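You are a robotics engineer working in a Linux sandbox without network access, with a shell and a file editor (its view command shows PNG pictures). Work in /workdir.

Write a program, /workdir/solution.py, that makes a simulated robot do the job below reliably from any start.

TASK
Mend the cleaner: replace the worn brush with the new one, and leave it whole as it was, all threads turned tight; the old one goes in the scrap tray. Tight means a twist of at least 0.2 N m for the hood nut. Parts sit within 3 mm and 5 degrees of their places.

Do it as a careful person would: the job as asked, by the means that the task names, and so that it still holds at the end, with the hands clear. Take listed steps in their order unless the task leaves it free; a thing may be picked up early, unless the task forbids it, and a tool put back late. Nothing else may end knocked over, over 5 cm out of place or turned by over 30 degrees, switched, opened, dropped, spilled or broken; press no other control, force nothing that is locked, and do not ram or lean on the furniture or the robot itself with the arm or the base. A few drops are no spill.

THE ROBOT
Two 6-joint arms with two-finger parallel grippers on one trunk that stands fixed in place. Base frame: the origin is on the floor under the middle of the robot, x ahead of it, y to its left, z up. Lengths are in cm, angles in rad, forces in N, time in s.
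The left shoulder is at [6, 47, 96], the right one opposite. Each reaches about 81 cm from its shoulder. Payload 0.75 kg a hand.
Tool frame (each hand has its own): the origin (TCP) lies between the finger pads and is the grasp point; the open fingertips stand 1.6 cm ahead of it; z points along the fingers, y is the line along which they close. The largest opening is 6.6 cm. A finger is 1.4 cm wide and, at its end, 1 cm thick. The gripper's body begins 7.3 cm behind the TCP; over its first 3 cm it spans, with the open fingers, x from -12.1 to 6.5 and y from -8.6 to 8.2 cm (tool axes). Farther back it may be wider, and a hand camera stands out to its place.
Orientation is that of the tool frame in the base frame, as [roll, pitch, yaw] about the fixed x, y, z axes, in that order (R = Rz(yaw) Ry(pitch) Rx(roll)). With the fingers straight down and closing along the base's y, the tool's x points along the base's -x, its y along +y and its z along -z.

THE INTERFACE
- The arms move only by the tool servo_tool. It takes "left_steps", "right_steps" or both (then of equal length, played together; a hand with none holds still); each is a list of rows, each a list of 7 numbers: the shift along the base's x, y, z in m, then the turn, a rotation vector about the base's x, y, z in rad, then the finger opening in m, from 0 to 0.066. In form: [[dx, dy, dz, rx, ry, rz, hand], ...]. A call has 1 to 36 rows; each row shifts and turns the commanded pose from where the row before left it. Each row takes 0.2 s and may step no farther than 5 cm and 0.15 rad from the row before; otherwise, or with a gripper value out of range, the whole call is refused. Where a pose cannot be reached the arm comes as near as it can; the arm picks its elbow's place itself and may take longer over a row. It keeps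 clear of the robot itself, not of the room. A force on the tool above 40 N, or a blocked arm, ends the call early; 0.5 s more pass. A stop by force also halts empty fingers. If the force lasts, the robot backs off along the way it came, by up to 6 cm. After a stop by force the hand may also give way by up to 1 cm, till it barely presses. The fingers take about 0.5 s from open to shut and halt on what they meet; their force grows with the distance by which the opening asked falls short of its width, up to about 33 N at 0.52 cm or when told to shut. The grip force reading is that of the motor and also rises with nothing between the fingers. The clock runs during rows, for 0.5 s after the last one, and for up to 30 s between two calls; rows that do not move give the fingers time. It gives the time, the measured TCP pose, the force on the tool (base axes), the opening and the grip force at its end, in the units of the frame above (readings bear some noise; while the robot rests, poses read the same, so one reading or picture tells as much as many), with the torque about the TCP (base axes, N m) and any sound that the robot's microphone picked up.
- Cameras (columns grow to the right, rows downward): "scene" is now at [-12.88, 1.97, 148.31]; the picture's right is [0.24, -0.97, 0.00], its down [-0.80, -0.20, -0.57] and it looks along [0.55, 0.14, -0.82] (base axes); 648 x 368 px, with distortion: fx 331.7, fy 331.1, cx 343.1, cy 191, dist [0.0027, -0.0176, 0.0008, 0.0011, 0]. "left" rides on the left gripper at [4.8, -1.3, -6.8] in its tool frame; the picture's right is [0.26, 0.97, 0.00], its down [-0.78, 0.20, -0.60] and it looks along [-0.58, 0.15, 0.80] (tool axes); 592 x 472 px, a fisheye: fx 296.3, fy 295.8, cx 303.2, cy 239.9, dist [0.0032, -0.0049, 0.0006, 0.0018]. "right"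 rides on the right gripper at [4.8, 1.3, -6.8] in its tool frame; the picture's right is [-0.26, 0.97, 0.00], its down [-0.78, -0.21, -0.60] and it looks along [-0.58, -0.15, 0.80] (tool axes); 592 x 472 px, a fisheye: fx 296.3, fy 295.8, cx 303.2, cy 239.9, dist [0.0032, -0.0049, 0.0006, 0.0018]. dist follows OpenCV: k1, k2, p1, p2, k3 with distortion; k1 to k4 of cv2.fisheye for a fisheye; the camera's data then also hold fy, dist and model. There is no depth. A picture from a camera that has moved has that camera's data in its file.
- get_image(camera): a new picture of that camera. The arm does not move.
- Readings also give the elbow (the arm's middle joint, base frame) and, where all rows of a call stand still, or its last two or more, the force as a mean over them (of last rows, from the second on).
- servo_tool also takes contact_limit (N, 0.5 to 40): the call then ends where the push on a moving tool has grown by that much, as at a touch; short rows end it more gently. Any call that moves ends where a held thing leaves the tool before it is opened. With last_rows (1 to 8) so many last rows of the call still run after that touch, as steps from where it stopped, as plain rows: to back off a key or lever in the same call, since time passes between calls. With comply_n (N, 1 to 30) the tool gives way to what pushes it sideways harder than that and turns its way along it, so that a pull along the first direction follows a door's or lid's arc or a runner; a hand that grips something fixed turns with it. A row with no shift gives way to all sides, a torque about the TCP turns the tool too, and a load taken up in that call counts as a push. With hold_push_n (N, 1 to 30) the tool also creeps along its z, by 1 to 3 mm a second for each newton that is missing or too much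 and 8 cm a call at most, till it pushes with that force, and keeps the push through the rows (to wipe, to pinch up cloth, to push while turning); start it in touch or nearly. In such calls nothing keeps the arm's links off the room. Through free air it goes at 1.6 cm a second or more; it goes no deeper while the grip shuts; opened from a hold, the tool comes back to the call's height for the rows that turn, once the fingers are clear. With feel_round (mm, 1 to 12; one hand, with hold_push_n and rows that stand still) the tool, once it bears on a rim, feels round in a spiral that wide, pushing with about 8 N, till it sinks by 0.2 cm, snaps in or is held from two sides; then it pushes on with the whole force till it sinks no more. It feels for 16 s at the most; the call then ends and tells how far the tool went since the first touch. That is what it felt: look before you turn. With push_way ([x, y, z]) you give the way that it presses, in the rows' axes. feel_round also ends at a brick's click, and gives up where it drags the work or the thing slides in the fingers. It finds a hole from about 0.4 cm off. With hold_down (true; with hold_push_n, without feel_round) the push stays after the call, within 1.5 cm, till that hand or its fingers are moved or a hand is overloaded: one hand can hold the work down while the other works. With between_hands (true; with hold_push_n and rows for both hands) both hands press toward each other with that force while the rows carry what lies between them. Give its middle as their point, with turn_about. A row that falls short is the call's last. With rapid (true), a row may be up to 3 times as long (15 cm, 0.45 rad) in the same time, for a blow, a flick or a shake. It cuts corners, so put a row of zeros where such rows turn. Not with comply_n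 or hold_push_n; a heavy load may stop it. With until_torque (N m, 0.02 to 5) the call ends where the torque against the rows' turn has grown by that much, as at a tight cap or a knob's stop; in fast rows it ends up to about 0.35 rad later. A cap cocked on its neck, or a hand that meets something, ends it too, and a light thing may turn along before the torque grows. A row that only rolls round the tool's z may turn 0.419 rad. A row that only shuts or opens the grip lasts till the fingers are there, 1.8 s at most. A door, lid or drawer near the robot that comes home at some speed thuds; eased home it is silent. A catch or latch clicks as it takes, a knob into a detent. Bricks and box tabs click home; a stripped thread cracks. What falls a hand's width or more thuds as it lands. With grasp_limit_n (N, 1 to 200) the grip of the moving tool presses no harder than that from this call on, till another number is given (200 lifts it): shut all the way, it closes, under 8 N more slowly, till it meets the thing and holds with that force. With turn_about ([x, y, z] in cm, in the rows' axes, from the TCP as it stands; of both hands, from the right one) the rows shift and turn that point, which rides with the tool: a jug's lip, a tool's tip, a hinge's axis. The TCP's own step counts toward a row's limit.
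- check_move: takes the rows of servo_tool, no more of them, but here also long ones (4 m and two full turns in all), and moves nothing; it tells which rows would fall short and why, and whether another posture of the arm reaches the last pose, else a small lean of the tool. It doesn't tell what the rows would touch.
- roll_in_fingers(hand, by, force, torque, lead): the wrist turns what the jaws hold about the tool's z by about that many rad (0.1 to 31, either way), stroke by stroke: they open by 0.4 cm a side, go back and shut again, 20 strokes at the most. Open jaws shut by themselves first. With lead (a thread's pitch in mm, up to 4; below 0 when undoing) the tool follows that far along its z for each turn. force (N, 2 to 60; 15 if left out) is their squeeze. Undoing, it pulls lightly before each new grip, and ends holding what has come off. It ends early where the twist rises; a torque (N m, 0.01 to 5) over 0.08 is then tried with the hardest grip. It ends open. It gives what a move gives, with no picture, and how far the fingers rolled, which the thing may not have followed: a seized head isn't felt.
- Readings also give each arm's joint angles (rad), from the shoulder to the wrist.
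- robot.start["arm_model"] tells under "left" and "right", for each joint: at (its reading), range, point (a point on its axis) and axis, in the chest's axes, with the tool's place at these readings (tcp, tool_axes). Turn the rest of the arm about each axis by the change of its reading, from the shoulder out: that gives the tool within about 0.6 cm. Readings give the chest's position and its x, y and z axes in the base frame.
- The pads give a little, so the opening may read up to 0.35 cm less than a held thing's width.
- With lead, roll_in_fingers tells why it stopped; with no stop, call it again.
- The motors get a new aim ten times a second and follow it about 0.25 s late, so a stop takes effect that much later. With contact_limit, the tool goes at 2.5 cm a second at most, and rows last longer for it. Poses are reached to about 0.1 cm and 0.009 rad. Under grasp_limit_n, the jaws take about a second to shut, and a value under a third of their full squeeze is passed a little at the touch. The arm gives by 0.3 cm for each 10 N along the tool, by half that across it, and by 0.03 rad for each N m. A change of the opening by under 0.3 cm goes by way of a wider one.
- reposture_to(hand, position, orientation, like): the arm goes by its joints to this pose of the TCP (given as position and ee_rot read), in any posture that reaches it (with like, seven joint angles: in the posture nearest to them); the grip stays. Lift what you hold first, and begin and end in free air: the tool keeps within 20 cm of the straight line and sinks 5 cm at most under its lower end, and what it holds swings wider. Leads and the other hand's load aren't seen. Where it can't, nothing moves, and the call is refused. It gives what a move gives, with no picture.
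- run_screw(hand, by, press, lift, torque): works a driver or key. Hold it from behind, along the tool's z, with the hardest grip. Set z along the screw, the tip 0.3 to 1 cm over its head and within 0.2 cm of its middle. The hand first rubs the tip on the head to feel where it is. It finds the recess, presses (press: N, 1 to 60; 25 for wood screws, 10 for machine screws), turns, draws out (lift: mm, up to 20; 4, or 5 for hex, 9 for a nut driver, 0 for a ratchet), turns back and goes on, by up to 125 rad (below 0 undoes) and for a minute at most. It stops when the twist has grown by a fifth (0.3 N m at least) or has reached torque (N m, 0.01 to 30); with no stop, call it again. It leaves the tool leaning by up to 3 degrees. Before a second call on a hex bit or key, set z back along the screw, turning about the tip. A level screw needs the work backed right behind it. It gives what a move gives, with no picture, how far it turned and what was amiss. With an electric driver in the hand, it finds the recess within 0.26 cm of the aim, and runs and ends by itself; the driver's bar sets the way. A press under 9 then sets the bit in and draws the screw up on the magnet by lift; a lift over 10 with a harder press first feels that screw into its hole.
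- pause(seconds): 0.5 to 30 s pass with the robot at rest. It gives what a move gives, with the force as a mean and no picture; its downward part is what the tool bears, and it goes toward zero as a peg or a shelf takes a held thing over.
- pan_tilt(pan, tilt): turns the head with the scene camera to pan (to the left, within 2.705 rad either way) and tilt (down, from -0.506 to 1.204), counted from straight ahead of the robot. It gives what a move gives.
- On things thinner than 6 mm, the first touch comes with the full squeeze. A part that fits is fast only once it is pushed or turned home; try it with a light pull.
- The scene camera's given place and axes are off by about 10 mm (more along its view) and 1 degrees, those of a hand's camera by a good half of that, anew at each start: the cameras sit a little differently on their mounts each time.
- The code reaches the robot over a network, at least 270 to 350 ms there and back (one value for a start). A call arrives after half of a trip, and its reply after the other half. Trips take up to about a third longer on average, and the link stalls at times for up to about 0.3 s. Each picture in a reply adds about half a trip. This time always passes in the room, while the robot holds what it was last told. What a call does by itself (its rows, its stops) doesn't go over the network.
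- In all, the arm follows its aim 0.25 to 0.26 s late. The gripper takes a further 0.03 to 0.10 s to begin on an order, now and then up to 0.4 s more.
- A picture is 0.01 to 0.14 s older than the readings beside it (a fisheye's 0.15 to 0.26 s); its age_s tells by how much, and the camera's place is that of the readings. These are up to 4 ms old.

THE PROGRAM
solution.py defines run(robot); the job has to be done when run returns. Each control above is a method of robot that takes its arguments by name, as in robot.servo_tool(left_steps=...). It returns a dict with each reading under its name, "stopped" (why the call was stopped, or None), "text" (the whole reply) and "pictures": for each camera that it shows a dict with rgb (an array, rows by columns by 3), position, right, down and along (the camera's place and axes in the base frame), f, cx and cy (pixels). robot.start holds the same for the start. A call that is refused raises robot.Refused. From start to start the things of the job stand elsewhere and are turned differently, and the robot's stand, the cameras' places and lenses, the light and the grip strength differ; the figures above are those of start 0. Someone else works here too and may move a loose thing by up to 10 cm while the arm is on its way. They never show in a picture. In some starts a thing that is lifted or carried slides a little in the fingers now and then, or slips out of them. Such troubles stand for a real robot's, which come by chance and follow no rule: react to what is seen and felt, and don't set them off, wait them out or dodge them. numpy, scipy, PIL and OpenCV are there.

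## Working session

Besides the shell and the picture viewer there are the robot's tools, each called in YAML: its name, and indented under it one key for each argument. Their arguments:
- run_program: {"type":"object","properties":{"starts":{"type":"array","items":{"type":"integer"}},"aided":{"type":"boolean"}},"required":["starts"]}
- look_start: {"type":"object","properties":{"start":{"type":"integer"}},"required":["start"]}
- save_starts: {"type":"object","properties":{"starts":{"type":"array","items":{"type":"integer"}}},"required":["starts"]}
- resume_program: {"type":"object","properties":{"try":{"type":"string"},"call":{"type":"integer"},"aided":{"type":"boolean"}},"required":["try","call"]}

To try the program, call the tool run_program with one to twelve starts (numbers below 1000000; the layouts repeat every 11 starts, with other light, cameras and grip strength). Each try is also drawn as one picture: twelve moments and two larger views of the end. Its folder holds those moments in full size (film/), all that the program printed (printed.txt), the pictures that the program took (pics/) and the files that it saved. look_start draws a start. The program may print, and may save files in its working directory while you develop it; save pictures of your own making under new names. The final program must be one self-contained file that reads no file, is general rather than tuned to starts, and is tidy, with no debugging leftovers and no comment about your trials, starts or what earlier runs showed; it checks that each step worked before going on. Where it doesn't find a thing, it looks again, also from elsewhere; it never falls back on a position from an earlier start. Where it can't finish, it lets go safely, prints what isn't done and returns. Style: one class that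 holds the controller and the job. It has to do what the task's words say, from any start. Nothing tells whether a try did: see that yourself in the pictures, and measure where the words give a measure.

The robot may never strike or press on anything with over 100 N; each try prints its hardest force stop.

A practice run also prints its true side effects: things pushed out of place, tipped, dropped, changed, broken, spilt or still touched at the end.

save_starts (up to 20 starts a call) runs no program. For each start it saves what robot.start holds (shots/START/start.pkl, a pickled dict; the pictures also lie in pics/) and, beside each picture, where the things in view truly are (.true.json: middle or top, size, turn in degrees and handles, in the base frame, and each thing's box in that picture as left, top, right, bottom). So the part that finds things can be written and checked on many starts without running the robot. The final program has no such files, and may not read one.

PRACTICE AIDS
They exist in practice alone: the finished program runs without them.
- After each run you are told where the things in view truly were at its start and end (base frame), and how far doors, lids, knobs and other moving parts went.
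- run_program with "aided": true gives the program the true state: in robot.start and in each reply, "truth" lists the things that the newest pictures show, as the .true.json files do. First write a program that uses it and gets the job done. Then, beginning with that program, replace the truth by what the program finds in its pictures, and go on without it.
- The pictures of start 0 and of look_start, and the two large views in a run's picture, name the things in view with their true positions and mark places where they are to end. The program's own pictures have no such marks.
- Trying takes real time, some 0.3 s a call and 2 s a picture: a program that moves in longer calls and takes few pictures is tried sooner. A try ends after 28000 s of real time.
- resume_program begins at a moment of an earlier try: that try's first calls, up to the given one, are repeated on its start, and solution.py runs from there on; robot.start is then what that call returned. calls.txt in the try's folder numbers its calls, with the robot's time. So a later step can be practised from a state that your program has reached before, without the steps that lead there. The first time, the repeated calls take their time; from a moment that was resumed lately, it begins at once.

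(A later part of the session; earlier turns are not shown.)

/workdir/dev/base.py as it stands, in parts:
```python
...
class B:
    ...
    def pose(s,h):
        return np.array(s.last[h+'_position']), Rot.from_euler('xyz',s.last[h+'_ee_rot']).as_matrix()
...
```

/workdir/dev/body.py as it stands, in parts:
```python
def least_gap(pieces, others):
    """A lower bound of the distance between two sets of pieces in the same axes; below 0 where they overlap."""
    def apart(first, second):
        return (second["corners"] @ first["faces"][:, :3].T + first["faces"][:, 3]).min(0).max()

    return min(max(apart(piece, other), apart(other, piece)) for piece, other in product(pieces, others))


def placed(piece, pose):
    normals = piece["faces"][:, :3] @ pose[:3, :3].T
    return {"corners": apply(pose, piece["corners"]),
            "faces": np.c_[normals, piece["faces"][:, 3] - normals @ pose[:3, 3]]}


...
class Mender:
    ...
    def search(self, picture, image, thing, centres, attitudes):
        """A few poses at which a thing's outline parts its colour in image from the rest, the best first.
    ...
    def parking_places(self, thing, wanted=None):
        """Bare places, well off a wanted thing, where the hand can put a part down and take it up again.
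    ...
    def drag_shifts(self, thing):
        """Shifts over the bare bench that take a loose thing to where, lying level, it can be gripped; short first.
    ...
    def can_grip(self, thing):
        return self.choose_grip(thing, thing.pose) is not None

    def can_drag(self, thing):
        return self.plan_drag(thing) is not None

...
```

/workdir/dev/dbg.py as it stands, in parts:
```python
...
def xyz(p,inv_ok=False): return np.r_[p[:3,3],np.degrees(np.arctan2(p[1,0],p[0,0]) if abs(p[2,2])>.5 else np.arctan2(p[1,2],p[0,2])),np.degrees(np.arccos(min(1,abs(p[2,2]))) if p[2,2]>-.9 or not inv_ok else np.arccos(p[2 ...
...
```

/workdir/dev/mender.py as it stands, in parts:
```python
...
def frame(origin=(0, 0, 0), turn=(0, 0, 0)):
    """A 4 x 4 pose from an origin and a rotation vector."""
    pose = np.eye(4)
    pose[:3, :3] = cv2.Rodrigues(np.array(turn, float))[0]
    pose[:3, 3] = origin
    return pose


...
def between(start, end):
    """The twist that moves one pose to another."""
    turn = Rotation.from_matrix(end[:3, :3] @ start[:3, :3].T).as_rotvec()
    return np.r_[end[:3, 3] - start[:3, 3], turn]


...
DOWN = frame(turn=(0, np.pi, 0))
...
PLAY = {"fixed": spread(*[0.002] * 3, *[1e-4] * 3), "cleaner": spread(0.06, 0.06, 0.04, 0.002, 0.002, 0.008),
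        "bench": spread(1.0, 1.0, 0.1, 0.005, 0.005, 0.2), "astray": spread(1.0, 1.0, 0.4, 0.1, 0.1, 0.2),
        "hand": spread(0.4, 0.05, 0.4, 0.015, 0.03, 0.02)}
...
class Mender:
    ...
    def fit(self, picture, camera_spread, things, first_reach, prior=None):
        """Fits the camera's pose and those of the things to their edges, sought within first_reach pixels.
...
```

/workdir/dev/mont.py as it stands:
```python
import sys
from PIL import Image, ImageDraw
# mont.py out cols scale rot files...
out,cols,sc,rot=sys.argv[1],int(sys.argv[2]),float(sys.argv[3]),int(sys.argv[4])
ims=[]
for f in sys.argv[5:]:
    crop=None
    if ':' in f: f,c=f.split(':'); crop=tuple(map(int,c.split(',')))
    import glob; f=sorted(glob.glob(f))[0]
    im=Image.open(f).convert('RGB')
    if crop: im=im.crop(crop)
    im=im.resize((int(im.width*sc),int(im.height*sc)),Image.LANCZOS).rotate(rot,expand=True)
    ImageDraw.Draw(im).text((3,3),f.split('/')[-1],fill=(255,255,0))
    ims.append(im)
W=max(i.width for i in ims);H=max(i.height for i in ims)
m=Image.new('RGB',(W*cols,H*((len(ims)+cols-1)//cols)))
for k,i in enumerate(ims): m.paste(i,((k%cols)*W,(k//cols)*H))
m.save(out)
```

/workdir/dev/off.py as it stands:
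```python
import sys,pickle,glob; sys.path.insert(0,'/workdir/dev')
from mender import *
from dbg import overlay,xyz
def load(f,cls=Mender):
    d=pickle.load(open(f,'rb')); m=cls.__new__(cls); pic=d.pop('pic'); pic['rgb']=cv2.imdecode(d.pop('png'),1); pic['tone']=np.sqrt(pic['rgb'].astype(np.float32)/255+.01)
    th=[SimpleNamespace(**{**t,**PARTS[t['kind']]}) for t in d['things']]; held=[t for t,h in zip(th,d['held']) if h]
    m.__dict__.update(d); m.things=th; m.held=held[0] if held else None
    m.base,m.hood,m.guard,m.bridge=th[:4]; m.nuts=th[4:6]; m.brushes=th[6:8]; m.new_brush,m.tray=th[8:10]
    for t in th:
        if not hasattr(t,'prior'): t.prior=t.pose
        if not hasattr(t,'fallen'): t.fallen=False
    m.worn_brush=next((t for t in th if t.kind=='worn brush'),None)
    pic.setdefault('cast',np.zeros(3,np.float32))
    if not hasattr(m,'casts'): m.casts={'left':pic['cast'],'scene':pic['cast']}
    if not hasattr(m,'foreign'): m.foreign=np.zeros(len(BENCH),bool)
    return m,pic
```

```bash
cd /workdir; grep -n "== step\|MISHAP" runs/057_start139/log.txt | cut -c1-120; awk '/== step 9/{f=1} f' runs/057_start139/log.txt | grep -vE "search|try |solar|spot (nut|guard|brush|tray)" | sed 's/dq \[[^]]*\]//; s/  */ /g; s/\[ /[/g' | cut -c1-230 | head -150
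```

```text
1:[   0    0.0] == step 0
55:[  26   85.7] == step 1
147:[ 107  276.6] == step 2
245:[ 193  480.2] == step 3
273:[ 213  525.1] == step 4
304:[ 237  578.6] == step 5
333:[ 256  622.8] == step 6
338:[ 258  628.6] == step 7
378:[ 280  679.0] == step 8
408:[ 303  731.3] == step 9
439:[ 327  781.1] == step 10
575:[ 439 1022.4] MISHAP Trying again: the hood didn't go on its pins.
705:[ 546 1239.7] MISHAP Trying again: the hood didn't go on its pins.
819:[ 625 1402.9] MISHAP Trying again: the hood didn't go on its pins.
948:[ 719 1594.2] MISHAP Trying again: the hood didn't go on its pins.
[303 731.3] == step 9
[303 731.3] > pick bridge
[304 732.6] fingers 4.0 () 4.01 0.0 [-1.54 0.19 15.79 179.77 2.61]
[304 732.6] > find bridge
[305 736.2] move 10 [18.01 13.87 16.2 -180. 0. ] err [0.21 -0.15 -0.02] F [9.1 -1.4 -0.8] gap 4.01
[306 736.2] look m=0.50 hand [18.22 13.72 16.18 -179.99 0.33] corr [0. 0. 0.] 0.0deg
[306 736.2] spot bridge True bench m=0.97 [18.09 13.93 0.11 0.15 0.02]
[307 739.5] move 3 [18.44 13.93 16.2 -179.85 0.02] err [-0.01 -0.05 0.13] F [7.8 -1.3 1.1] gap 4.01
[308 742.9] move 8 [18.44 13.93 3.71 -179.85 0.02] err [-0.18 0.23 -0.08] F [-10.4 2.1 0.1] gap 4.01
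[309 742.9] look m=0.50 hand [18.26 14.16 3.63 -179.85 0.42] corr [0. 0. 0.] 0.0deg
[309 742.9] spot bridge True bench m=0.96 [17.97 14. 0.05 0.08 0.05]
[310 746.2] move 3 [18.32 14. 3.05 -179.92 0.05] err [-0.02 -0.08 0.05] F [-0.8 -0.7 0.1] gap 4.01
[311 748.5] move 3 [18.32 14. 1.8 -179.92 0.05] err [-0.03 0.11 -0.04] F [-5.3 0.6 -0.2] gap 4.01
[312 748.5] TRUE bearing bridge [(18.1, 14.0, 0.4, 0.0, 1)]
[312 750.8] fingers 0 (10,) 2.39 9.0 [18.32 14.01 1.76 -179.81 0.22]
[313 754.9] push 12 [18.32 14.01 16.32 -179.81 0.22] err [-0.03 0.04 -0.3 ] F [9.2 -1.7 -1.3] gap 2.39
[314 754.9] look m=0.50 hand [18.29 14.04 16.01 -179.81 0.06] corr [0. 0. 0.] 0.0deg held m=0.90 [0.38 0. 1.65] [-0.28 -0.24 0.02] at [17.91 14.05 14.36 0.17 0.31]
[314 754.9] > fit_on bridge
[315 759.4] move 10 [0.36 0.11 16.29 -179.89 3.84] err [-0.18 0.23 -0.16] F [-11.8 7.9 -4.2] gap 2.39
[316 761.0] fingers 0 (200,) 2.33 32.0 [0.2 0.25 16.19 -179.93 3.87]
[316 761.0] > align
[317 761.0] look m=0.50 hand [0.21 0.26 16.18 -179.91 3.86] corr [0.01 0. -0.01] 0.0deg held m=0.96 [0.38 0. 1.64] [-0.27 -0.14 0.05] at [-0.16 0.15 14.54 0.05 3.61]
[318 764.5] move 4 [0.37 0.07 14.14 -179.9 2.57] err [0.07 -0.15 0.17] F [8.2 -6.3 1.9] gap 2.33
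[319 764.5] look m=0.50 hand [0.42 -0.1 14.3 -179.93 2.98] corr [-0.02 -0.03 -0.02] 0.0deg held m=0.96 [0.38 0. 1.64] [-0.22 -0.1 0.03] at [0.05 -0.19 12.66 0.04 2.78]
[320 767.8] move 3 [0.37 0.07 14.14 -179.91 2.56] err [-0.03 -0.07 0.27] F [-15.2 10.3 -3.1] gap 2.33
[321 767.8] look m=0.50 hand [0.36 0.03 14.38 179.98 2.56] corr [0.02 0.03 -0.03] 0.1deg held m=0.96 [0.38 0. 1.64] [-0.2 -0.12 0.04] at [-0.01 -0.04 12.74 -0.06 2.39]
[322 771.6] push 6 [0.38 0.05 12.64 -179.92 1.8 ] err [0.09 -0.06 -0.27] F [-10.9 7.8 -4. ] gap 2.33
[323 774.4] push 6 [0.38 0.03 10.44 -179.94 0.88] err [-0.09 -0.05 0.49] F [-20.9 12.7 -1.1] gap 2.33
[324 774.4] look m=0.75 hand [0.27 -0.04 10.96 -179.88 1.05] corr [-0.02 -0.01 0.03] 0.0deg held m=0.95 [0.38 0. 1.65] [-0.2 -0.04 0.06] at [-0.11 -0.07 9.31 0.06 0.86]
[326 778.2] fingers 4.0 () 4.03 0.1 [0.31 -0.21 11.2 -179.88 1.34]
[327 781.1] push 6 [0.29 -0.14 16.2 -179.85 4.42] err [0.03 -0.16 -0.01] F [11.9 -7.4 2.1] gap 4.03
[327 781.1] == step 10
[327 781.1] > pick hood
[328 782.4] fingers 6.800000000000001 () 6.62 0.1 [0.35 -0.4 15.99 -179.85 4.66]
[328 782.4] > find hood
[329 786.7] move 13 [-5.03 15.2 16.2 180. 0. ] err [-0.03 -0.36 -0.01] F [7.5 -6.3 -1.4] gap 6.62
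[330 786.7] look m=0.86 hand [-5.03 14.78 16.18 -179.86 0.51] corr [0.03 -0.06 -0. ] 0.1deg
[330 786.7] spot hood True bench m=0.89 [-5.09 15.21 0.06 0.37 0.1 ]
[331 790.4] move 3 [-4.73 15.21 16.2 -179.63 0.1 ] err [0.03 -0.07 0.31] F [3.7 -2.4 0.9] gap 6.62
[332 793.2] move 6 [-4.73 15.21 8.97 -179.63 0.1 ] err [-0.02 0.15 -0.13] F [-1.6 0.6 -1.6] gap 6.62
[333 793.2] look m=0.74 hand [-4.75 15.36 8.83 -179.64 0.2 ] corr [-0.01 -0.01 -0.01] 0.0deg
[333 793.2] spot hood True bench m=0.95 [-5.03 15.21 -0.06 0.35 0.12]
[334 796.9] move 3 [-4.69 15.2 8.26 -179.65 0.12] err [0.04 0.14 -0.11] F [-5.6 4. -2.4] gap 6.62
[335 799.4] move 4 [-4.69 15.21 5.54 -179.65 0.12] err [-0.03 -0.04 -0.18] F [2.2 -1. -2.7] gap 6.62
[336 799.4] TRUE brush hood [(-5.02, 15.2, 3.1, 0.0, 0)]
[336 801.5] fingers 0 (10,) 5.18 9.2 [-4.73 15.25 5.37 -179.6 0.51]
[337 805.6] push 12 [-4.73 15.25 20.06 -179.6 0.51] err [-0.06 0.13 -0.04] F [-0.7 -0.3 -2.2] gap 5.18
[338 805.6] look m=0.87 hand [-4.8 15.36 20.05 -179.68 0.72] corr [-0.01 -0.02 0.03] 0.1deg held m=0.22 [0.3 0. 5.42] [0. -0.11 0. ] at [-5.12 15.42 14.63 0.32 0.7 ]
[338 805.6] > fit_on hood
[339 811.6] move 12 [0.32 -0.05 20.05 -179.8 7.19] err [-0.01 -0.06 -0.53] F [18.6 -12.3 2.8] gap 5.18
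[340 813.1] fingers 0 (200,) 5.14 32.7 [0.36 -0.14 19.44 -179.87 6.48]
[340 813.1] > align
[341 813.1] look m=0.50 hand [0.36 -0.14 19.44 -179.87 6.48] corr [0. 0. 0.] 0.0deg held m=0.27 [0.3 0. 5.42] [0. -0.11 0. ] at [0.18 -0.74 14.04 0.14 6.5 ]
[342 817.4] move 4 [0.32 -0.04 18.43 -179.85 5.81] err [-0.09 0.21 -0.69] F [18.9 -13.5 1.4] gap 5.14
[343 817.4] look m=0.50 hand [0.23 0.17 17.74 -179.9 5.46] corr [0. 0. 0.] 0.0deg held m=0.23 [0.3 0. 5.42] [0. -0.11 0. ] at [0.02 -0.34 12.34 0.11 5.47]
[344 821.6] move 4 [0.32 -0.04 18.43 -179.85 5.81] err [-0.01 0.11 -0.81] F [23.6 -15.3 0.8] gap 5.14
[345 821.6] look m=0.50 hand [0.31 0.07 17.62 -179.9 5.28] corr [0. 0. 0.] 0.0deg held m=0.30 [0.3 0. 5.42] [0. -0.11 0. ] at [0.11 -0.42 12.22 0.11 5.3 ]
[346 825.9] move 4 [0.32 -0.04 18.43 -179.85 5.81] err [0.01 0.06 0.15] F [-6.6 3.6 -4.9] gap 5.14
[347 825.9] look m=0.50 hand [0.32 0.02 18.58 -179.89 5.68] corr [0. 0. 0.] 0.0deg held m=0.24 [0.3 0. 5.42] [0. -0.11 0. ] at [0.13 -0.51 13.18 0.12 5.7 ]
[348 831.0] push 8 [0.31 -0.01 12.82 -179.96 2.05] err [0.04 -0.09 0.53] F [-15.3 9.5 -3.5] gap 5.14
[348 831.0] > align
[349 831.0] look m=0.50 hand [0.35 -0.1 13.35 179.83 2.18] corr [0. 0. 0.] 0.0deg held m=0.37 [0.3 0. 5.42] [0. -0.11 0. ] at [0.09 -0.31 7.93 -0.17 2.21]
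[350 835.1] move 3 [0.31 -0.01 12.12 -179.97 1.69] err [0.15 -0.34 1.33] F [-14.7 9.5 0.1] gap 5.14
[351 835.1] look m=0.50 hand [0.46 -0.35 13.46 -179.88 2.87] corr [0. 0. 0.] 0.0deg held m=0.23 [0.3 0. 5.42] [0. -0.11 0. ] at [0.22 -0.62 8.04 0.12 2.9 ]
[352 839.4] move 3 [0.31 -0.01 12.12 -179.97 1.69] err [0.14 -0.27 1.25] F [17. -9.5 9. ] gap 5.14
[353 839.4] look m=0.50 hand [0.45 -0.29 13.37 -180. 3.22] corr [0. 0. 0.] 0.0deg held m=0.26 [0.3 0. 5.42] [0. -0.11 0. ] at [0.21 -0.58 7.96 0.01 3.24]
[354 843.5] move 3 [0.31 -0.01 12.12 -179.97 1.69] err [0.1 -0.08 0.93] F [3.5 -1.7 1.6] gap 5.14
[355 843.5] look m=0.50 hand [0.41 -0.09 13.05 179.88 2.3 ] corr [0. 0. 0.] 0.0deg held m=0.24 [0.3 0. 5.42] [0. -0.11 0. ] at [0.15 -0.31 7.63 -0.11 2.32]
[356 847.6] move 3 [0.31 -0.01 12.12 -179.97 1.69] err [0.06 0.08 0.16] F [-17.5 11.7 -2.7] gap 5.14
[357 847.6] look m=0.50 hand [0.37 0.07 12.28 179.99 1.44] corr [0. 0. 0.] 0.0deg held m=0.23 [0.3 0. 5.42] [0. -0.11 0. ] at [0.1 -0.07 6.86 -0. 1.46]
[358 851.8] move 3 [0.31 -0.01 12.12 -179.97 1.69] err [0.01 0.04 -0.25] F [8.9 -6.4 -0.7] gap 5.14
[359 851.8] look m=0.50 hand [0.32 0.03 11.88 -179.95 1.33] corr [0. 0. 0.] 0.0deg held m=0.21 [0.3 0. 5.42] [0. -0.11 0. ] at [0.04 -0.1 6.45 0.05 1.35]
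[360 851.8] TRUE bearing bridge [(-0.07, -0.07, 9.7, 0.0, 0)]
[360 856.0] push 5 [0.31 -0.01 10.62 -179.98 1. ] err [0.04 -0.1 0.93] F [-16.4 11.2 1.3] gap 5.14
[361 858.2] push 3 [0.31 -0.01 12.12 -179.97 1.69] err [0.02 -0.03 0.1 ] F [-7.5 6.2 -2. ] gap 5.14
[361 858.2] > align
[362 858.2] look m=0.50 hand [0.33 -0.04 12.23 -179.95 1.73] corr [0. 0. 0.] 0.0deg held m=0.26 [0.3 0. 5.42] [0. -0.11 0. ] at [0.07 -0.2 6.81 0.05 1.75]
[363 863.1] push 6 [0.31 -0.01 10.62 -179.98 1. ] err [0.07 -0.13 0.85] F [1.1 -0.4 10.3] gap 5.14
[364 865.4] push 3 [0.31 -0.01 12.12 -179.97 1.69] err [-0.1 -0.01 -0.63] F [13.1 -8.3 -1.3] gap 5.14
[364 865.4] > align
[365 865.4] look m=0.50 hand [0.21 -0.02 11.49 -179.9 1.27] corr [0. 0. 0.] 0.0deg held m=0.27 [0.3 0. 5.42] [0. -0.11 0. ] at [-0.07 -0.14 6.07 0.11 1.29]
[366 869.4] move 3 [0.31 -0.01 12.12 -179.97 1.69] err [-0.13 0.11 -0.5 ] F [20. -11.8 -0.8] gap 5.14
[367 869.4] look m=0.50 hand [0.18 0.1 11.62 179.81 1.44] corr [0. 0. 0.] 0.0deg held m=0.24 [0.3 0. 5.42] [0. -0.11 0. ] at [-0.09 -0.03 6.2 -0.18 1.46]
[368 873.4] move 3 [0.31 -0.01 12.12 -179.97 1.69] err [0.01 0.04 -0.22] F [8. -6. -1.5] gap 5.14
[369 873.4] look m=0.50 hand [0.32 0.03 11.9 -179.78 1.38] corr [0. 0. 0.] 0.0deg held m=0.23 [0.3 0. 5.42] [0. -0.11 0. ] at [0.04 -0.1 6.48 0.22 1.41]
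[370 878.0] push 5 [0.31 -0.01 10.62 -179.98 1. ] err [0. -0.11 0.93] F [-17. 11.5 0.3] gap 5.14
[371 880.3] push 3 [0.31 -0.01 12.12 -179.97 1.69] err [-0.03 0.03 -0.32] F [17.2 -10.4 1.1] gap 5.14
[371 880.3] > align
[372 880.3] look m=0.50 hand [0.28 0.02 11.81 179.94 1.62] corr [0. 0. 0.] 0.0deg held m=0.26 [0.3 0. 5.42] [0. -0.11 0. ] at [-0. -0.13 6.39 -0.06 1.63]
[373 884.1] move 3 [0.31 -0.01 12.12 -179.97 1.69] err [0. 0.08 -0.55] F [18.1 -11.6 -1.4] gap 5.14
[374 884.1] look m=0.50 hand [0.31 0.07 11.58 -179.84 1.27] corr [0. 0. 0.] 0.0deg held m=0.25 [0.3 0. 5.42] [0. -0.11 0. ] at [0.03 -0.05 6.15 0.16 1.29]
[375 888.1] move 3 [0.31 -0.01 12.12 -179.97 1.69] err [-0. 0.09 -0.11] F [-11.6 7.5 -3.1] gap 5.14
[376 888.1] look m=0.50 hand [0.31 0.08 12.02 -179.95 1.38] corr [0. 0. 0.] 0.0deg held m=0.22 [0.3 0. 5.42] [0. -0.11 0. ] at [0.03 -0.05 6.59 0.05 1.41]
[377 891.9] move 3 [0.31 -0.01 12.12 -179.97 1.69] err [0.02 -0.03 0.16] F [5.5 -4.3 -1.2] gap 5.14
[378 891.9] look m=0.50 hand [0.33 -0.04 12.29 -179.95 1.67] corr [0. 0. 0.] 0.0deg held m=0.23 [0.3 0. 5.42] [0. -0.11 0. ] at [0.06 -0.19 6.87 0.05 1.69]
[379 896.5] push 6 [0.31 -0.01 10.62 -179.98 1. ] err [0.05 -0.17 0.85] F [10.9 -7.1 9.5] gap 5.14
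[380 898.8] push 3 [0.31 -0.01 12.12 -179.97 1.69] err [0. 0.06 -0.32] F [17.8 -11.7 -0.3] gap 5.14
[380 898.8] > align
[381 898.8] look m=0.50 hand [0.31 0.05 11.81 -179.95 1.5 ] corr [0. 0. 0.] 0.0deg held m=0.25 [0.3 0. 5.42] [0. -0.11 0. ] at [0.04 -0.09 6.39 0.05 1.52]
[382 902.9] move 3 [0.31 -0.01 12.12 -179.97 1.69] err [-0.04 0.09 -0.17] F [-1.6 2. -4.7] gap 5.14
[383 902.9] look m=0.50 hand [0.27 0.08 11.95 -179.95 1.56] corr [0. 0. 0.] 0.0deg held m=0.22 [0.3 0. 5.42] [0. -0.11 0. ] at [-0.02 -0.06 6.53 0.06 1.58]
[384 907.1] move 3 [0.31 -0.01 12.12 -179.97 1.69] err [0.05 0.05 -0.28] F [3.8 -0.8 -3.1] gap 5.14
[385 907.1] look m=0.50 hand [0.36 0.04 11.84 -179.85 1.38] corr [0. 0. 0.] 0.0deg held m=0.21 [0.3 0. 5.42] [0. -0.11 0. ] at [0.09 -0.08 6.42 0.16 1.41]
[386 910.9] move 3 [0.31 -0.01 12.12 -179.97 1.69] err [-0.02 -0.02 0.31] F [-14.6 9.3 -3.2] gap 5.14
[387 910.9] look m=0.50 hand [0.29 -0.03 12.43 -179.77 1.79] corr [0. 0. 0.] 0.0deg held m=0.27 [0.3 0. 5.42] [0. -0.11 0. ] at [0.01 -0.2 7.01 0.23 1.81]
[388 915.1] move 3 [0.31 -0.01 12.12 -179.97 1.69] err [-0.04 0.09 0.01] F [-4.3 2.6 -2.2] gap 5.14
[389 915.1] look m=0.50 hand [0.27 0.08 12.13 -179.77 1.45] corr [0. 0. 0.] 0.0deg held m=0.24 [0.3 0. 5.42] [0. -0.11 0. ] at [-0.02 -0.06 6.71 0.23 1.46]
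[390 918.9] move 3 [0.31 -0.01 12.12 -179.97 1.69] err [-0.01 -0.06 -0.02] F [-14.4 8.4 -2.5] gap 5.14
[391 918.9] look m=0.50 hand [0.3 -0.07 12.1 -179.77 1.91] corr [0. 0. 0.] 0.0deg held m=0.22 [0.3 0. 5.42] [0. -0.11 0. ] at [0.02 -0.25 6.69 0.23 1.92]
[392 922.9] move 3 [0.31 -0.01 12.12 -179.97 1.69] err [-0.02 -0.02 0.28] F [-15.5 10.4 -2.9] gap 5.14
[393 922.9] look m=0.50 hand [0.29 -0.03 12.4 -179.94 1.73] corr [0. 0. 0.] 0.0deg held m=0.24 [0.3 0. 5.42] [0. -0.11 0. ] at [0.01 -0.2 6.98 0.06 1.75]
[394 927.1] move 3 [0.31 -0.01 12.12 -179.97 1.69] err [-0.02 -0.02 0.05] F [-7.3 4.2 -2.4] gap 5.14
[395 927.1] look m=0.50 hand [0.29 -0.03 12.18 179.94 1.39] corr [0. 0. 0.] 0.0deg held m=0.26 [0.3 0. 5.42] [0. -0.11 0. ] at [0.01 -0.16 6.76 -0.05 1.41]
[396 927.1] TRUE bearing bridge [(-0.07, -0.07, 9.7, 0.0, 1)]
[396 932.0] push 6 [0.31 -0.01 10.62 -179.98 1. ] err [0.01 -0.14 0.9 ] F [10.6 -5.5 8.6] gap 5.14
[397 932.0] TRUE bearing bridge [(-0.07, -0.07, 9.7, 0.0, 0)]
[397 934.3] push 3 [0.31 -0.01 12.12 -179.97 1.69] err [-0.05 0.13 -0.41] F [1.7 -1.8 -3.5] gap 5.14
[397 934.3] > align
[398 934.3] look m=0.50 hand [0.26 0.12 11.71 179.82 1.33] corr [0. 0. 0.] 0.0deg held m=0.26 [0.3 0. 5.42] [0. -0.11 0. ] at [-0.03 -0. 6.29 -0.17 1.35]
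[399 938.4] move 3 [0.31 -0.01 12.12 -179.97 1.69] err [-0.02 -0.12 0.08] F [-13.9 8.1 -3.6] gap 5.14
[400 938.4] look m=0.50 hand [0.29 -0.13 12.2 -179.77 1.97] corr [0. 0. 0.] 0.0deg held m=0.23 [0.3 0. 5.42] [0. -0.11 0. ] at [0.01 -0.32 6.78 0.24 1.98]
[401 942.3] move 3 [0.31 -0.01 12.12 -179.97 1.69] err [-0.05 0.11 -0.35] F [-9.2 5.8 -4.3] gap 5.14
[402 942.3] look m=0.50 hand [0.26 0.1 11.77 179.94 1.39] corr [0. 0. 0.] 0.0deg held m=0.25 [0.3 0. 5.42] [0. -0.11 0. ] at [-0.02 -0.03 6.35 -0.06 1.41]
[403 946.5] move 3 [0.31 -0.01 12.12 -179.97 1.69] err [-0.12 0.08 -0.33] F [18.3 -12.2 -0.4] gap 5.14
[404 946.5] look m=0.50 hand [0.19 0.07 11.8 -179.79 1.67] corr [0. 0. 0.] 0.0deg held m=0.23 [0.3 0. 5.42] [0. -0.11 0. ] at [-0.08 -0.09 6.38 0.22 1.69]
[405 950.3] move 3 [0.31 -0.01 12.12 -179.97 1.69] err [-0.03 0.04 0.1 ] F [-13.6 7.6 -3.4] gap 5.14
[406 950.3] look m=0.50 hand [0.28 0.03 12.22 179.94 1.51] corr [0. 0. 0.] 0.0deg held m=0.25 [0.3 0. 5.42] [0. -0.11 0. ] at [-0.01 -0.11 6.8 -0.06 1.52]
[407 950.3] TRUE bearing bridge [(-0.07, -0.07, 9.7, 0.0, 1)]
[407 954.9] push 6 [0.31 -0.01 10.62 -179.98 1. ] err [0.05 -0.14 0.87] F [12.7 -8.5 9.2] gap 5.14
[408 954.9] TRUE bearing bridge [(-0.07, -0.07, 9.7, 0.0, 0)]
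[408 957.1] push 3 [0.31 -0.01 12.12 -179.97 1.69] err [0. 0.07 0.35] F [-14.9 9.3 -2.7] gap 5.14
[408 957.1] > align
[409 957.1] look m=0.50 hand [0.31 0.06 12.47 -179.84 1.9 ] corr [0. 0. 0.] 0.0deg held m=0.28 [0.3 0. 5.42] [0. -0.11 0. ] at [0.05 -0.12 7.05 0.17 1.92]
[410 961.3] move 3 [0.31 -0.01 12.12 -179.97 1.69] err [-0.01 0.12 -0.62] F [5.6 -4.1 -3.6] gap 5.14
[411 961.3] look m=0.50 hand [0.3 0.11 11.51 179.93 1.44] corr [0. 0. 0.] 0.0deg held m=0.26 [0.3 0. 5.42] [0. -0.11 0. ] at [0.03 -0.02 6.08 -0.07 1.46]
[412 965.5] move 3 [0.31 -0.01 12.12 -179.97 1.69] err [-0.01 -0.04 0.16] F [-6. 3.4 -1.4] gap 5.14
[413 965.5] look m=0.50 hand [0.3 -0.05 12.29 -179.83 1.74] corr [0. 0. 0.] 0.0deg held m=0.24 [0.3 0. 5.42] [0. -0.11 0. ] at [0.02 -0.22 6.87 0.17 1.75]
[414 965.5] TRUE bearing bridge [(0.0, -0.0, 9.7, 0.0, 0)]
[414 970.0] push 6 [0.31 -0.01 10.62 -179.98 1. ] err [0.05 -0.16 0.88] F [-7. 4. 3.8] gap 5.14
[415 972.4] push 3 [0.31 -0.01 12.12 -179.97 1.69] err [0.01 0.05 -0.11] F [0. -1.6 -1.9] gap 5.14
[415 972.4] > align
[416 972.4] look m=0.50 hand [0.32 0.04 12.02 -179.84 1.5 ] corr [0. 0. 0.] 0.0deg held m=0.21 [0.3 0. 5.42] [0. -0.11 0. ] at [0.04 -0.1 6.6 0.16 1.52]
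[417 977.0] push 5 [0.31 -0.01 10.62 -179.98 1. ] err [0.05 -0.17 0.85] F [11.2 -6.9 9.3] gap 5.14
[418 979.3] push 3 [0.31 -0.01 12.12 -179.97 1.69] err [0.01 0.04 -0.22] F [-5.6 3. -4.3] gap 5.14
[418 979.3] > align
[419 979.3] look m=0.50 hand [0.32 0.03 11.9 179.82 1.38] corr [0. 0. 0.] 0.0deg held m=0.23 [0.3 0. 5.42] [0. -0.11 0. ] at [0.04 -0.1 6.48 -0.18 1.4 ]
[420 983.7] push 5 [0.31 -0.01 10.62 -179.98 1. ] err [0.05 -0.16 0.88] F [15.1 -10.5 9.1] gap 5.14
[421 986.0] push 3 [0.31 -0.01 12.12 -179.97 1.69] err [0.01 0.03 -0.26] F [16.5 -10.8 0.1] gap 5.14
[421 986.0] > align
[422 986.0] look m=0.50 hand [0.32 0.02 11.87 179.82 1.61] corr [0. 0. 0.] 0.0deg held m=0.24 [0.3 0. 5.42] [0. -0.11 0. ] at [0.05 -0.13 6.45 -0.18 1.63]
```

```bash
cd /workdir; awk '/== step 5/{f=1} f' runs/057_start114/log.txt | grep -vE "search|try |solar" | sed 's/dq \[[^]]*\]//; s/  */ /g; s/\[ /[/g' | cut -c1-200 | head -80
```

```text
[234 561.0] == step 5
[234 561.0] > pick bridge
[235 563.2] fingers 4.0 () 3.96 0.1 [6.37 11.73 16.48 179.96 0.14]
[236 566.9] move 10 [0.33 0.03 16.2 179.64 1.33] err [0.04 -0.06 0.05] F [-1.5 1. -1.5] gap 3.96
[237 569.3] move 4 [0.33 0.01 12.91 179.64 0.03] err [-0.04 -0.05 0.43] F [0.3 0.2 0.8] gap 3.96
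[238 569.3] look m=0.87 hand [0.36 -0.02 13.42 179.67 0.33] corr [0.07 0.02 0.08] 0.2deg
[239 572.5] move 3 [0.38 0.03 12.31 179.84 0.03] err [0.06 -0.03 -0.07] F [-3.7 3.7 -0.8] gap 3.96
[240 574.7] move 3 [0.38 0.03 11.06 179.84 0.03] err [0.05 0.03 -0.14] F [1. -0.3 -0.9] gap 3.96
[241 574.7] TRUE bearing bridge [(-0.07, 0.07, 9.7, 0.0, 0)]
[241 577.0] fingers 0 (10,) 2.41 8.9 [0.44 0.05 10.92 179.91 0.08]
[242 579.8] push 6 [0.43 0.09 16.22 179.94 1.22] err [-0.11 -0.04 0.04] F [-7.8 6.5 -3.3] gap 2.4
[243 579.8] look m=0.54 hand [0.32 0.05 16.26 179.88 1.2 ] corr [0. 0. -0.] 0.0deg held m=0.95 [0.35 0.01 1.6 ] [-0.43 -0.25 -0.06] at [-0.01 0.03 14.65 -0.06 0.89]
[243 579.8] > park bridge
[244 579.8] spot tray True bench m=0.87 [-17.87 6.85 -0.2 0.35 0.36]
[244 579.8] spot brush True bench m=0.95 [-6.01 9.32 -0.02 -0.01 0.1 ]
[244 579.8] > put_down
[245 579.8] !! servo_tool stopped in row 13 (left hand): the held thing left the tool; the commanded pose is now the measured one ['heard: thud']
[245 579.8] TRUE new brush [(-6.15, 9.69, 2.3, 140.0, 0)]
[246 586.9] move 13 [-10.65 15. 16.24 179.94 0.5 ] err [1.37 -3.69 0.92] F [-7.1 7.4 -1.9] gap 0.0
[246 586.9] MISHAP Trying again: the bridge left the fingers.
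[248 589.4] fingers 1.6 () 1.61 0.2 [-9.24 11.18 17.09 -179.77 1.13]
[248 589.4] > pick bridge
[249 590.6] fingers 4.0 () 3.98 0.2 [-9.29 11.08 17.09 -179.83 1.41]
[249 590.6] > find bridge
[250 590.6] TRUE hood nut [(21.78, 10.75, 0.7, 81.0, 0)]
[250 590.6] look m=0.69 hand [-9.27 11.1 17.14 -179.81 1.49] corr [0.03 0.02 0.05] 0.1deg
[250 590.6] spot hood True bench m=0.96 [6. 11.84 0.01 0.24 0.38]
[250 590.6] spot guard True bench m=0.80 [20.26 4.59 0.07 0.06 0.05]
[250 590.6] spot nut True bench m=0.50 [17.15 10.74 0.02 -0. 0.03]
[250 590.6] spot nut True bench m=0.77 [21.86 10.64 0.01 0.03 0.02]
[250 590.6] spot brush True bench m=0.84 [-6. 9.63 -0.02 0.08 0.19]
[250 590.6] spot tray True bench m=0.75 [-17.94 6.72 -0.24 0. 0.38]
[250 590.6] spot bridge True astray m=0.92 [-6.31 6.84 0.28 6.18 4.35]
[251 601.1] move 5 [-6.31 6.87 16.2 180. 0. ] err [-0.03 -0.1 -0.46] F [-5.3 4.9 -3.5] gap 3.98
[252 601.1] TRUE hood nut [(21.78, 10.75, 0.7, 81.0, 0), (16.97, 10.75, 0.7, 69.0, 0)]
[252 601.1] look m=0.49 hand [-6.4 6.8 15.75 179.97 1.13] corr [-0.05 0.03 0. ] 0.0deg
[252 601.1] spot bridge True bench m=0.93 [-6.28 6.83 0.13 5.94 0.03]
[252 601.1] > make_room bridge
[252 601.1] > drag bridge
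[252 601.1] MISHAP Trying again: the hand has no room at the bridge.
[254 625.4] fingers 4.0 () 3.98 0.1 [-6.4 6.77 15.92 179.96 0.85]
[254 625.4] > pick bridge
[254 625.4] > find bridge
[255 627.6] move 3 [-6.28 6.83 16.2 180. 0. ] err [0.01 -0.17 -0.09] F [7.2 -7. 0.9] gap 3.98
[256 627.6] look m=0.53 hand [-6.29 6.68 16.11 179.86 0.41] corr [-0.03 0.02 0. ] 0.0deg
[256 627.6] spot bridge True bench m=0.90 [-6.29 6.85 0.21 5.93 0.05]
[256 627.6] > make_room bridge
[256 627.6] > drag bridge
[256 627.6] MISHAP Trying again: the hand has no room at the bridge.
[258 647.1] fingers 4.0 () 3.98 0.0 [-6.33 6.69 16.21 179.89 0.48]
[258 647.1] > pick bridge
[258 647.1] > find bridge
[259 649.4] move 3 [-6.29 6.84 16.2 -180. 0. ] err [0.02 -0.13 0.07] F [-0.5 0.8 -1.3] gap 3.98
[260 649.4] look m=0.59 hand [-6.26 6.73 16.25 179.85 0.32] corr [0.01 0.02 -0.02] 0.0deg
[260 649.4] spot bridge True bench m=0.92 [-6.31 6.85 0.15 5.9 0.04]
[260 649.4] > make_room bridge
[260 649.4] > drag bridge
[260 649.4] MISHAP Trying again: the hand has no room at the bridge.
[262 670.6] fingers 4.0 () 3.98 0.0 [-6.31 6.78 16.3 179.79 0.21]
[262 670.6] > pick bridge
[262 670.6] > find bridge
[263 672.9] move 3 [-6.31 6.85 16.2 -180. 0. ] err [-0. 0.01 -0.05] F [2.7 -2. -1.1] gap 3.98
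[264 672.9] look m=0.60 hand [-6.3 6.87 16.17 -179.67 0.11] corr [0.02 0. 0.01] 0.0deg
[264 672.9] spot bridge True bench m=0.96 [-6.32 6.85 0.15 5.96 0.03]
[264 672.9] > make_room bridge
[264 672.9] > drag bridge
[264 672.9] SAYS Stopped: the hand has no room at the bridge. Not done: take off the bridge; tell the worn brush from the good one; put the worn brush in the tray; fit the brush; fit the bridge; fit t
[266 699.4] fingers 4.0 () 3.98 0.0 [-6.3 6.89 16.3 -179.67 0.11]
[266 699.4] == withdraw
```

```bash
cd /workdir; grep "held m" runs/057_start139/log.txt | awk '{print $2, $0}' | grep -E "^\S+ \[ (2[12][0-9]|23[0-9]) " | sed 's/  */ /g' | cut -c1-220; python3 dev/mont.py /tmp/m.png 2 1 0 runs/057_start139/ov/0338.jpg runs/057_start139/ov/0357.jpg; ls runs/057_start139/ov | sed -n '60,90p' | tr '\n' ' '; sed -n '/^\[ 43[89]/,/^\[ 452/p' runs/057_start139/log.txt | grep -vE "search|try |solar" | sed 's/dq \[[^]]*\]//; s/  */ /g; s/\[ /[/g' | cut -c1-230 | head -30
```

```text
227 [ 227 556.4] look m=0.50 hand [ 0.41 -0.02 19.82 179.9 6.94] corr [0. 0. 0.] 0.0deg held m=0.90 [0.44 0.01 5.44] [-0.03 -0.14 -0.03] at [ 0.11 -0.65 14.4 -0.05 6.95]
232 [ 232 567.9] look m=0.51 hand [ -4.54 14.94 8.93 179.97 0.21] corr [-0.02 -0.08 0.05] 0.1deg held m=0.90 [0.45 0.02 5.45] [-0.08 -0.03 -0.04] at [-5.01 14.94 3.48 0.01 0.15]
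0167.pkl 0177.jpg 0177.pkl 0184.jpg 0184.pkl 0185.jpg 0185.pkl 0188.jpg 0188.pkl 0193.jpg 0193.pkl 0197.jpg 0197.pkl 0203.jpg 0203.pkl 0204.jpg 0204.pkl 0208.jpg 0208.pkl 0213.jpg 0213.pkl 0217.jpg 0217.pkl 0227.jpg 0227.pkl 0228.jpg 0228.pkl 0232.jpg 0232.pkl 0237.jpg 0237.pkl [438 1020.1] push 4 [0.31 -0.01 10.62 -179.98 1. ] err [0.01 -0.14 0.82] F [-11.8 8. 2.8] gap 5.14
[439 1022.4] push 3 [0.31 -0.01 12.12 -179.97 1.69] err [0.04 -0.1 -0.21] F [18.3 -11.6 -0.1] gap 5.14
[439 1022.4] MISHAP Trying again: the hood didn't go on its pins.
[440 1025.7] push 8 [0.36 -0.14 20.16 -179.88 7.57] err [-0.01 0.03 -0.41] F [8.8 -5.7 -3. ] gap 5.14
[440 1025.7] > fit_on hood
[441 1027.9] push 3 [0.35 -0.12 20.49 -179.82 7.81] err [0.01 -0.04 0.06] F [0.4 -0.2 -1.9] gap 5.14
[442 1030.2] move 3 [0.32 -0.05 20.05 -179.8 7.19] err [0.03 -0.07 0.4 ] F [-12.6 8.1 -5.1] gap 5.14
[443 1031.3] fingers 0 (200,) 5.14 32.7 [0.35 -0.11 20.45 -179.85 7.46]
[443 1031.3] > align
[444 1031.3] look m=0.50 hand [0.35 -0.11 20.45 -179.85 7.46] corr [0. 0. 0.] 0.0deg held m=0.27 [0.3 0. 5.42] [0. -0.11 0. ] at [0.2 -0.8 15.07 0.17 7.48]
[445 1035.6] move 4 [0.32 -0.04 18.43 -179.85 5.81] err [-0.03 -0.06 -0.32] F [17.1 -11.3 1.1] gap 5.14
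[446 1035.6] look m=0.50 hand [0.29 -0.1 18.11 -179.9 5.4 ] corr [0. 0. 0.] 0.0deg held m=0.31 [0.3 0. 5.42] [0. -0.11 0. ] at [0.08 -0.6 12.71 0.11 5.42]
[447 1041.0] push 8 [0.31 -0.01 12.82 -179.96 2.05] err [0.01 0.02 0.15] F [6.7 -4.6 -0.4] gap 5.14
[447 1041.0] > align
[448 1041.0] look m=0.50 hand [0.32 0. 12.98 -179.66 2.19] corr [0. 0. 0.] 0.0deg held m=0.27 [0.3 0. 5.42] [0. -0.11 0. ] at [0.07 -0.2 7.56 0.34 2.21]
[449 1045.0] move 3 [0.31 -0.01 12.12 -179.97 1.69] err [-0.13 0.11 -0.17] F [7.7 -5.2 -1.5] gap 5.14
[450 1045.0] look m=0.50 hand [0.18 0.09 11.95 179.82 1.27] corr [0. 0. 0.] 0.0deg held m=0.23 [0.3 0. 5.42] [0. -0.11 0. ] at [-0.09 -0.02 6.53 -0.18 1.29]
[451 1049.1] move 3 [0.31 -0.01 12.12 -179.97 1.69] err [-0.03 -0.08 0.16] F [0.6 -0.2 -1.1] gap 5.14
[452 1049.1] look m=0.50 hand [0.28 -0.1 12.29 179.95 1.85] corr [0. 0. 0.] 0.0deg held m=0.27 [0.3 0. 5.42] [0. -0.11 0. ] at [0. -0.27 6.87 -0.05 1.87]
```

View /tmp/m.png

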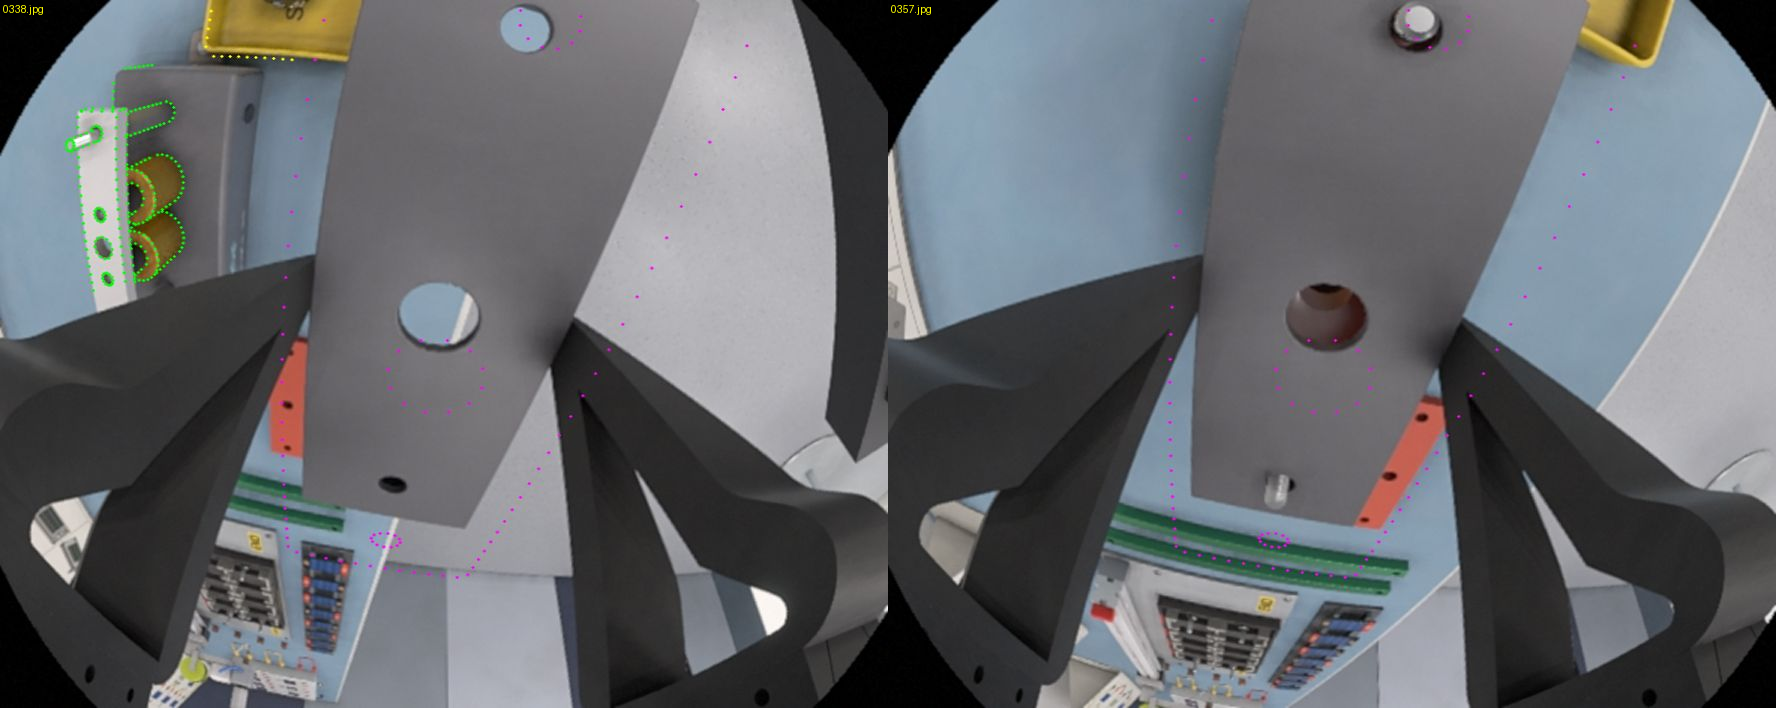

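```bash
cd /workdir; cat > dev/t_held.py <<'EOF'
import re,glob,collections,numpy as np
S=collections.defaultdict(list); low=collections.Counter()
for f in sorted(glob.glob('/workdir/runs/0[3-5]*/log.txt')):
    t=open(f).read()
    if 'DROP' in t or '== scenario' in t: continue
    kind=None; first=None
    for l in t.split('\n'):
        m=re.search(r'> (pick|unscrew) (.*)',l)
        if m: kind=m.group(2).strip(); first=None
        m=re.search(r'held m=([\d.]+) \[([^\]]*)\]',l)
        if m:
            p=np.array(m.group(2).split(),float); S[kind].append((float(m.group(1)),p[0],p[2]))
            if float(m.group(1))<.5: low[f.split('/')[3],kind]+=1
for k,v in S.items():
    v=np.array(v); print(k,len(v),'match q',np.quantile(v[:,0],[0,.001,.01,.05,.5]).round(2),'x',np.quantile(v[:,1],[0,.01,.5,.99,1]).round(2),'z',np.quantile(v[:,2],[0,.01,.5,.99,1]).round(2))
print(low)
EOF
python3 dev/t_held.py; cat > dev/t_slid.py <<'EOF'
import os; os.environ['OMP_NUM_THREADS']='1'
from off import *
np.set_printoptions(precision=2,suppress=True,linewidth=200)
for f in '057_start139/ov/0338 057_start139/ov/0357 057_start139/ov/0341'.split():
    m,pic=load(f'/workdir/runs/{f}.pkl'); t=m.held; start=t.pose
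    for d in (0,.4,.8,1.2,1.6,2.):
        t.pose=frame((0,0,d))@start; r=m.fit(pic,PLAY['fixed'],[t],10)[1]; print(f,d,'%.2f'%r,t.pose[:3,3],np.degrees(between(DOWN,t.pose)[3:]))
EOF
cd dev; python3 t_slid.py
```

```text
nut 536 match q [0.56 0.59 0.7  0.75 0.88] x [-0.29 -0.2   0.02  0.32  0.64] z [1.69 1.8  2.13 2.58 2.64]
guard 352 match q [0.71 0.71 0.75 0.79 0.89] x [0.19 0.2  0.34 0.5  0.53] z [1.6  1.62 1.78 2.19 2.28]
hood 539 match q [0.2  0.2  0.21 0.23 0.87] x [0.16 0.22 0.3  0.45 0.78] z [5.06 5.25 5.49 5.82 6.1 ]
bridge 307 match q [0.75 0.77 0.86 0.9  0.94] x [0.22 0.22 0.36 0.5  0.51] z [1.3  1.32 1.74 2.21 2.23]
worn brush 100 match q [0.61 0.61 0.66 0.68 0.8 ] x [0.16 0.18 0.34 0.47 0.48] z [4.61 4.64 5.03 5.3  5.31]
brush 195 match q [0.65 0.65 0.67 0.71 0.81] x [0.14 0.15 0.34 2.54 2.54] z [4.59 4.61 5.08 5.34 5.4 ]
Counter({('057_start139', 'hood'): 201})
057_start139/ov/0338 0 0.13 [ 0.53 -0.    5.42] [-0.51  1.95  0.68]
057_start139/ov/0338 0.4 0.18 [ 0.15 -0.01  5.92] [-1.16 -0.78 -0.27]
057_start139/ov/0338 0.8 0.22 [ 0.27 -0.02  6.34] [-0.34  0.24 -0.74]
057_start139/ov/0338 1.2 0.59 [0.28 0.01 7.22] [ 0.12 -0.49 -0.33]
057_start139/ov/0338 1.6 0.92 [0.31 0.05 7.24] [-0.37 -0.2  -0.25]
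057_start139/ov/0338 2.0 0.92 [0.31 0.05 7.24] [-0.37 -0.2  -0.25]
057_start139/ov/0357 0 0.23 [ 0.27 -0.    5.54] [-0.62 -0.04  0.83]
057_start139/ov/0357 0.4 0.20 [ 0.35 -0.01  5.76] [ 0.09  0.33 -0.83]
057_start139/ov/0357 0.8 0.14 [0.22 0.02 6.47] [ 0.03 -0.61 -0.74]
057_start139/ov/0357 1.2 0.37 [-0.09  0.03  6.85] [-0.07 -4.27  0.25]
057_start139/ov/0357 1.6 0.88 [0.38 0.04 7.23] [-0.25  0.55 -0.2 ]
057_start139/ov/0357 2.0 0.88 [0.38 0.04 7.23] [-0.3   0.57 -0.23]
057_start139/ov/0341 0 0.19 [0.37 0.01 5.44] [-0.1   0.62 -0.28]
057_start139/ov/0341 0.4 0.20 [ 0.33 -0.01  5.84] [-0.19 -0.32 -0.2 ]
057_start139/ov/0341 0.8 0.24 [ 0.2  -0.02  6.1 ] [-0.44 -0.17 -0.86]
057_start139/ov/0341 1.2 0.34 [0.22 0.03 6.89] [ 0.67 -0.21 -0.23]
057_start139/ov/0341 1.6 0.86 [0.3  0.04 7.24] [-0.21 -0.19 -0.24]
057_start139/ov/0341 2.0 0.85 [0.3  0.04 7.24] [-0.28 -0.21 -0.25]
```

```bash
cd /workdir/dev; cat > t_room.py <<'EOF'
import os; os.environ['OMP_NUM_THREADS']='1'
import time,itertools
from off import *
np.set_printoptions(precision=2,suppress=True,linewidth=200)
m,pic=load('/workdir/runs/057_start114/ov/0256.pkl'); t=m.bridge
for o in m.things: print(o.kind,o.place,xyz(o.pose))
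mov=[o for o in (*m.nuts,m.bridge,m.guard,m.new_brush,m.hood) if o.place=='bench' and o is not t]
print([(o.kind,m.can_grip(o),round(least_gap([placed(o.pieces[0],o.pose)],[placed(t.pieces[0],t.pose)]),1),[xyz(p)[[0,1,3]] for p in islice(m.parking_places(o,t),1)]) for o in mov])
for n in (0,1,2):
  for g in itertools.combinations([o for o in mov if o.kind in('brush','hood')],n):
    for o in g: o.place=None
    t0=time.time(); print([o.kind for o in g],m.can_grip(t),list(islice(m.drag_shifts(t),8)),m.can_drag(t),'%.1f'%(time.time()-t0))
    for o in g: o.place='bench'
EOF
python3 t_room.py
```

```text
base fixed [ 0. -0. -0.  0.  0.]
hood bench [ 6.   11.84  0.01  0.24  0.38]
guard bench [20.26  4.59  0.07  0.06  0.05]
bridge bench [-6.28  6.83  0.13  5.94  0.03]
nut bench [17.15 10.74  0.02 -0.    0.03]
nut bench [21.86 10.64  0.01  0.03  0.02]
brush cleaner [-1.68  0.02  4.41  0.    0.  ]
brush cleaner [1.73 0.   4.4  0.   0.  ]
brush bench [-6.    9.63 -0.02  0.08  0.19]
tray bench [-17.94   6.72  -0.24   0.     0.38]
[('nut', True, np.float64(15.9), [array([17., 10.,  0.])]), ('nut', True, np.float64(20.5), [array([22., 10.,  0.])]), ('guard', True, np.float64(13.1), [array([21.,  5.,  0.])]), ('brush', True, np.float64(0.1), [array([18., 16.,  0.])]), ('hood', True, np.float64(0.5), [array([-17.,  -7.,   0.])])]
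[] False [] False 3.5
['brush'] False [] False 3.2
['hood'] False [] False 5.0
['brush', 'hood'] False [array([-0.41,  3.98,  0.  ]), array([1.63, 3.65, 0.  ]), array([-0.62,  5.97,  0.  ]), array([2.45, 5.48, 0.  ]), array([4.86, 3.52, 0.  ]), array([-0.83,  7.96,  0.  ]), array([3.26, 7.3 , 0.  ]), array([6.48, 4.7 , 0.  ])] True 6.0
```

View /workdir/runs/057_start114/ov/0256.jpg

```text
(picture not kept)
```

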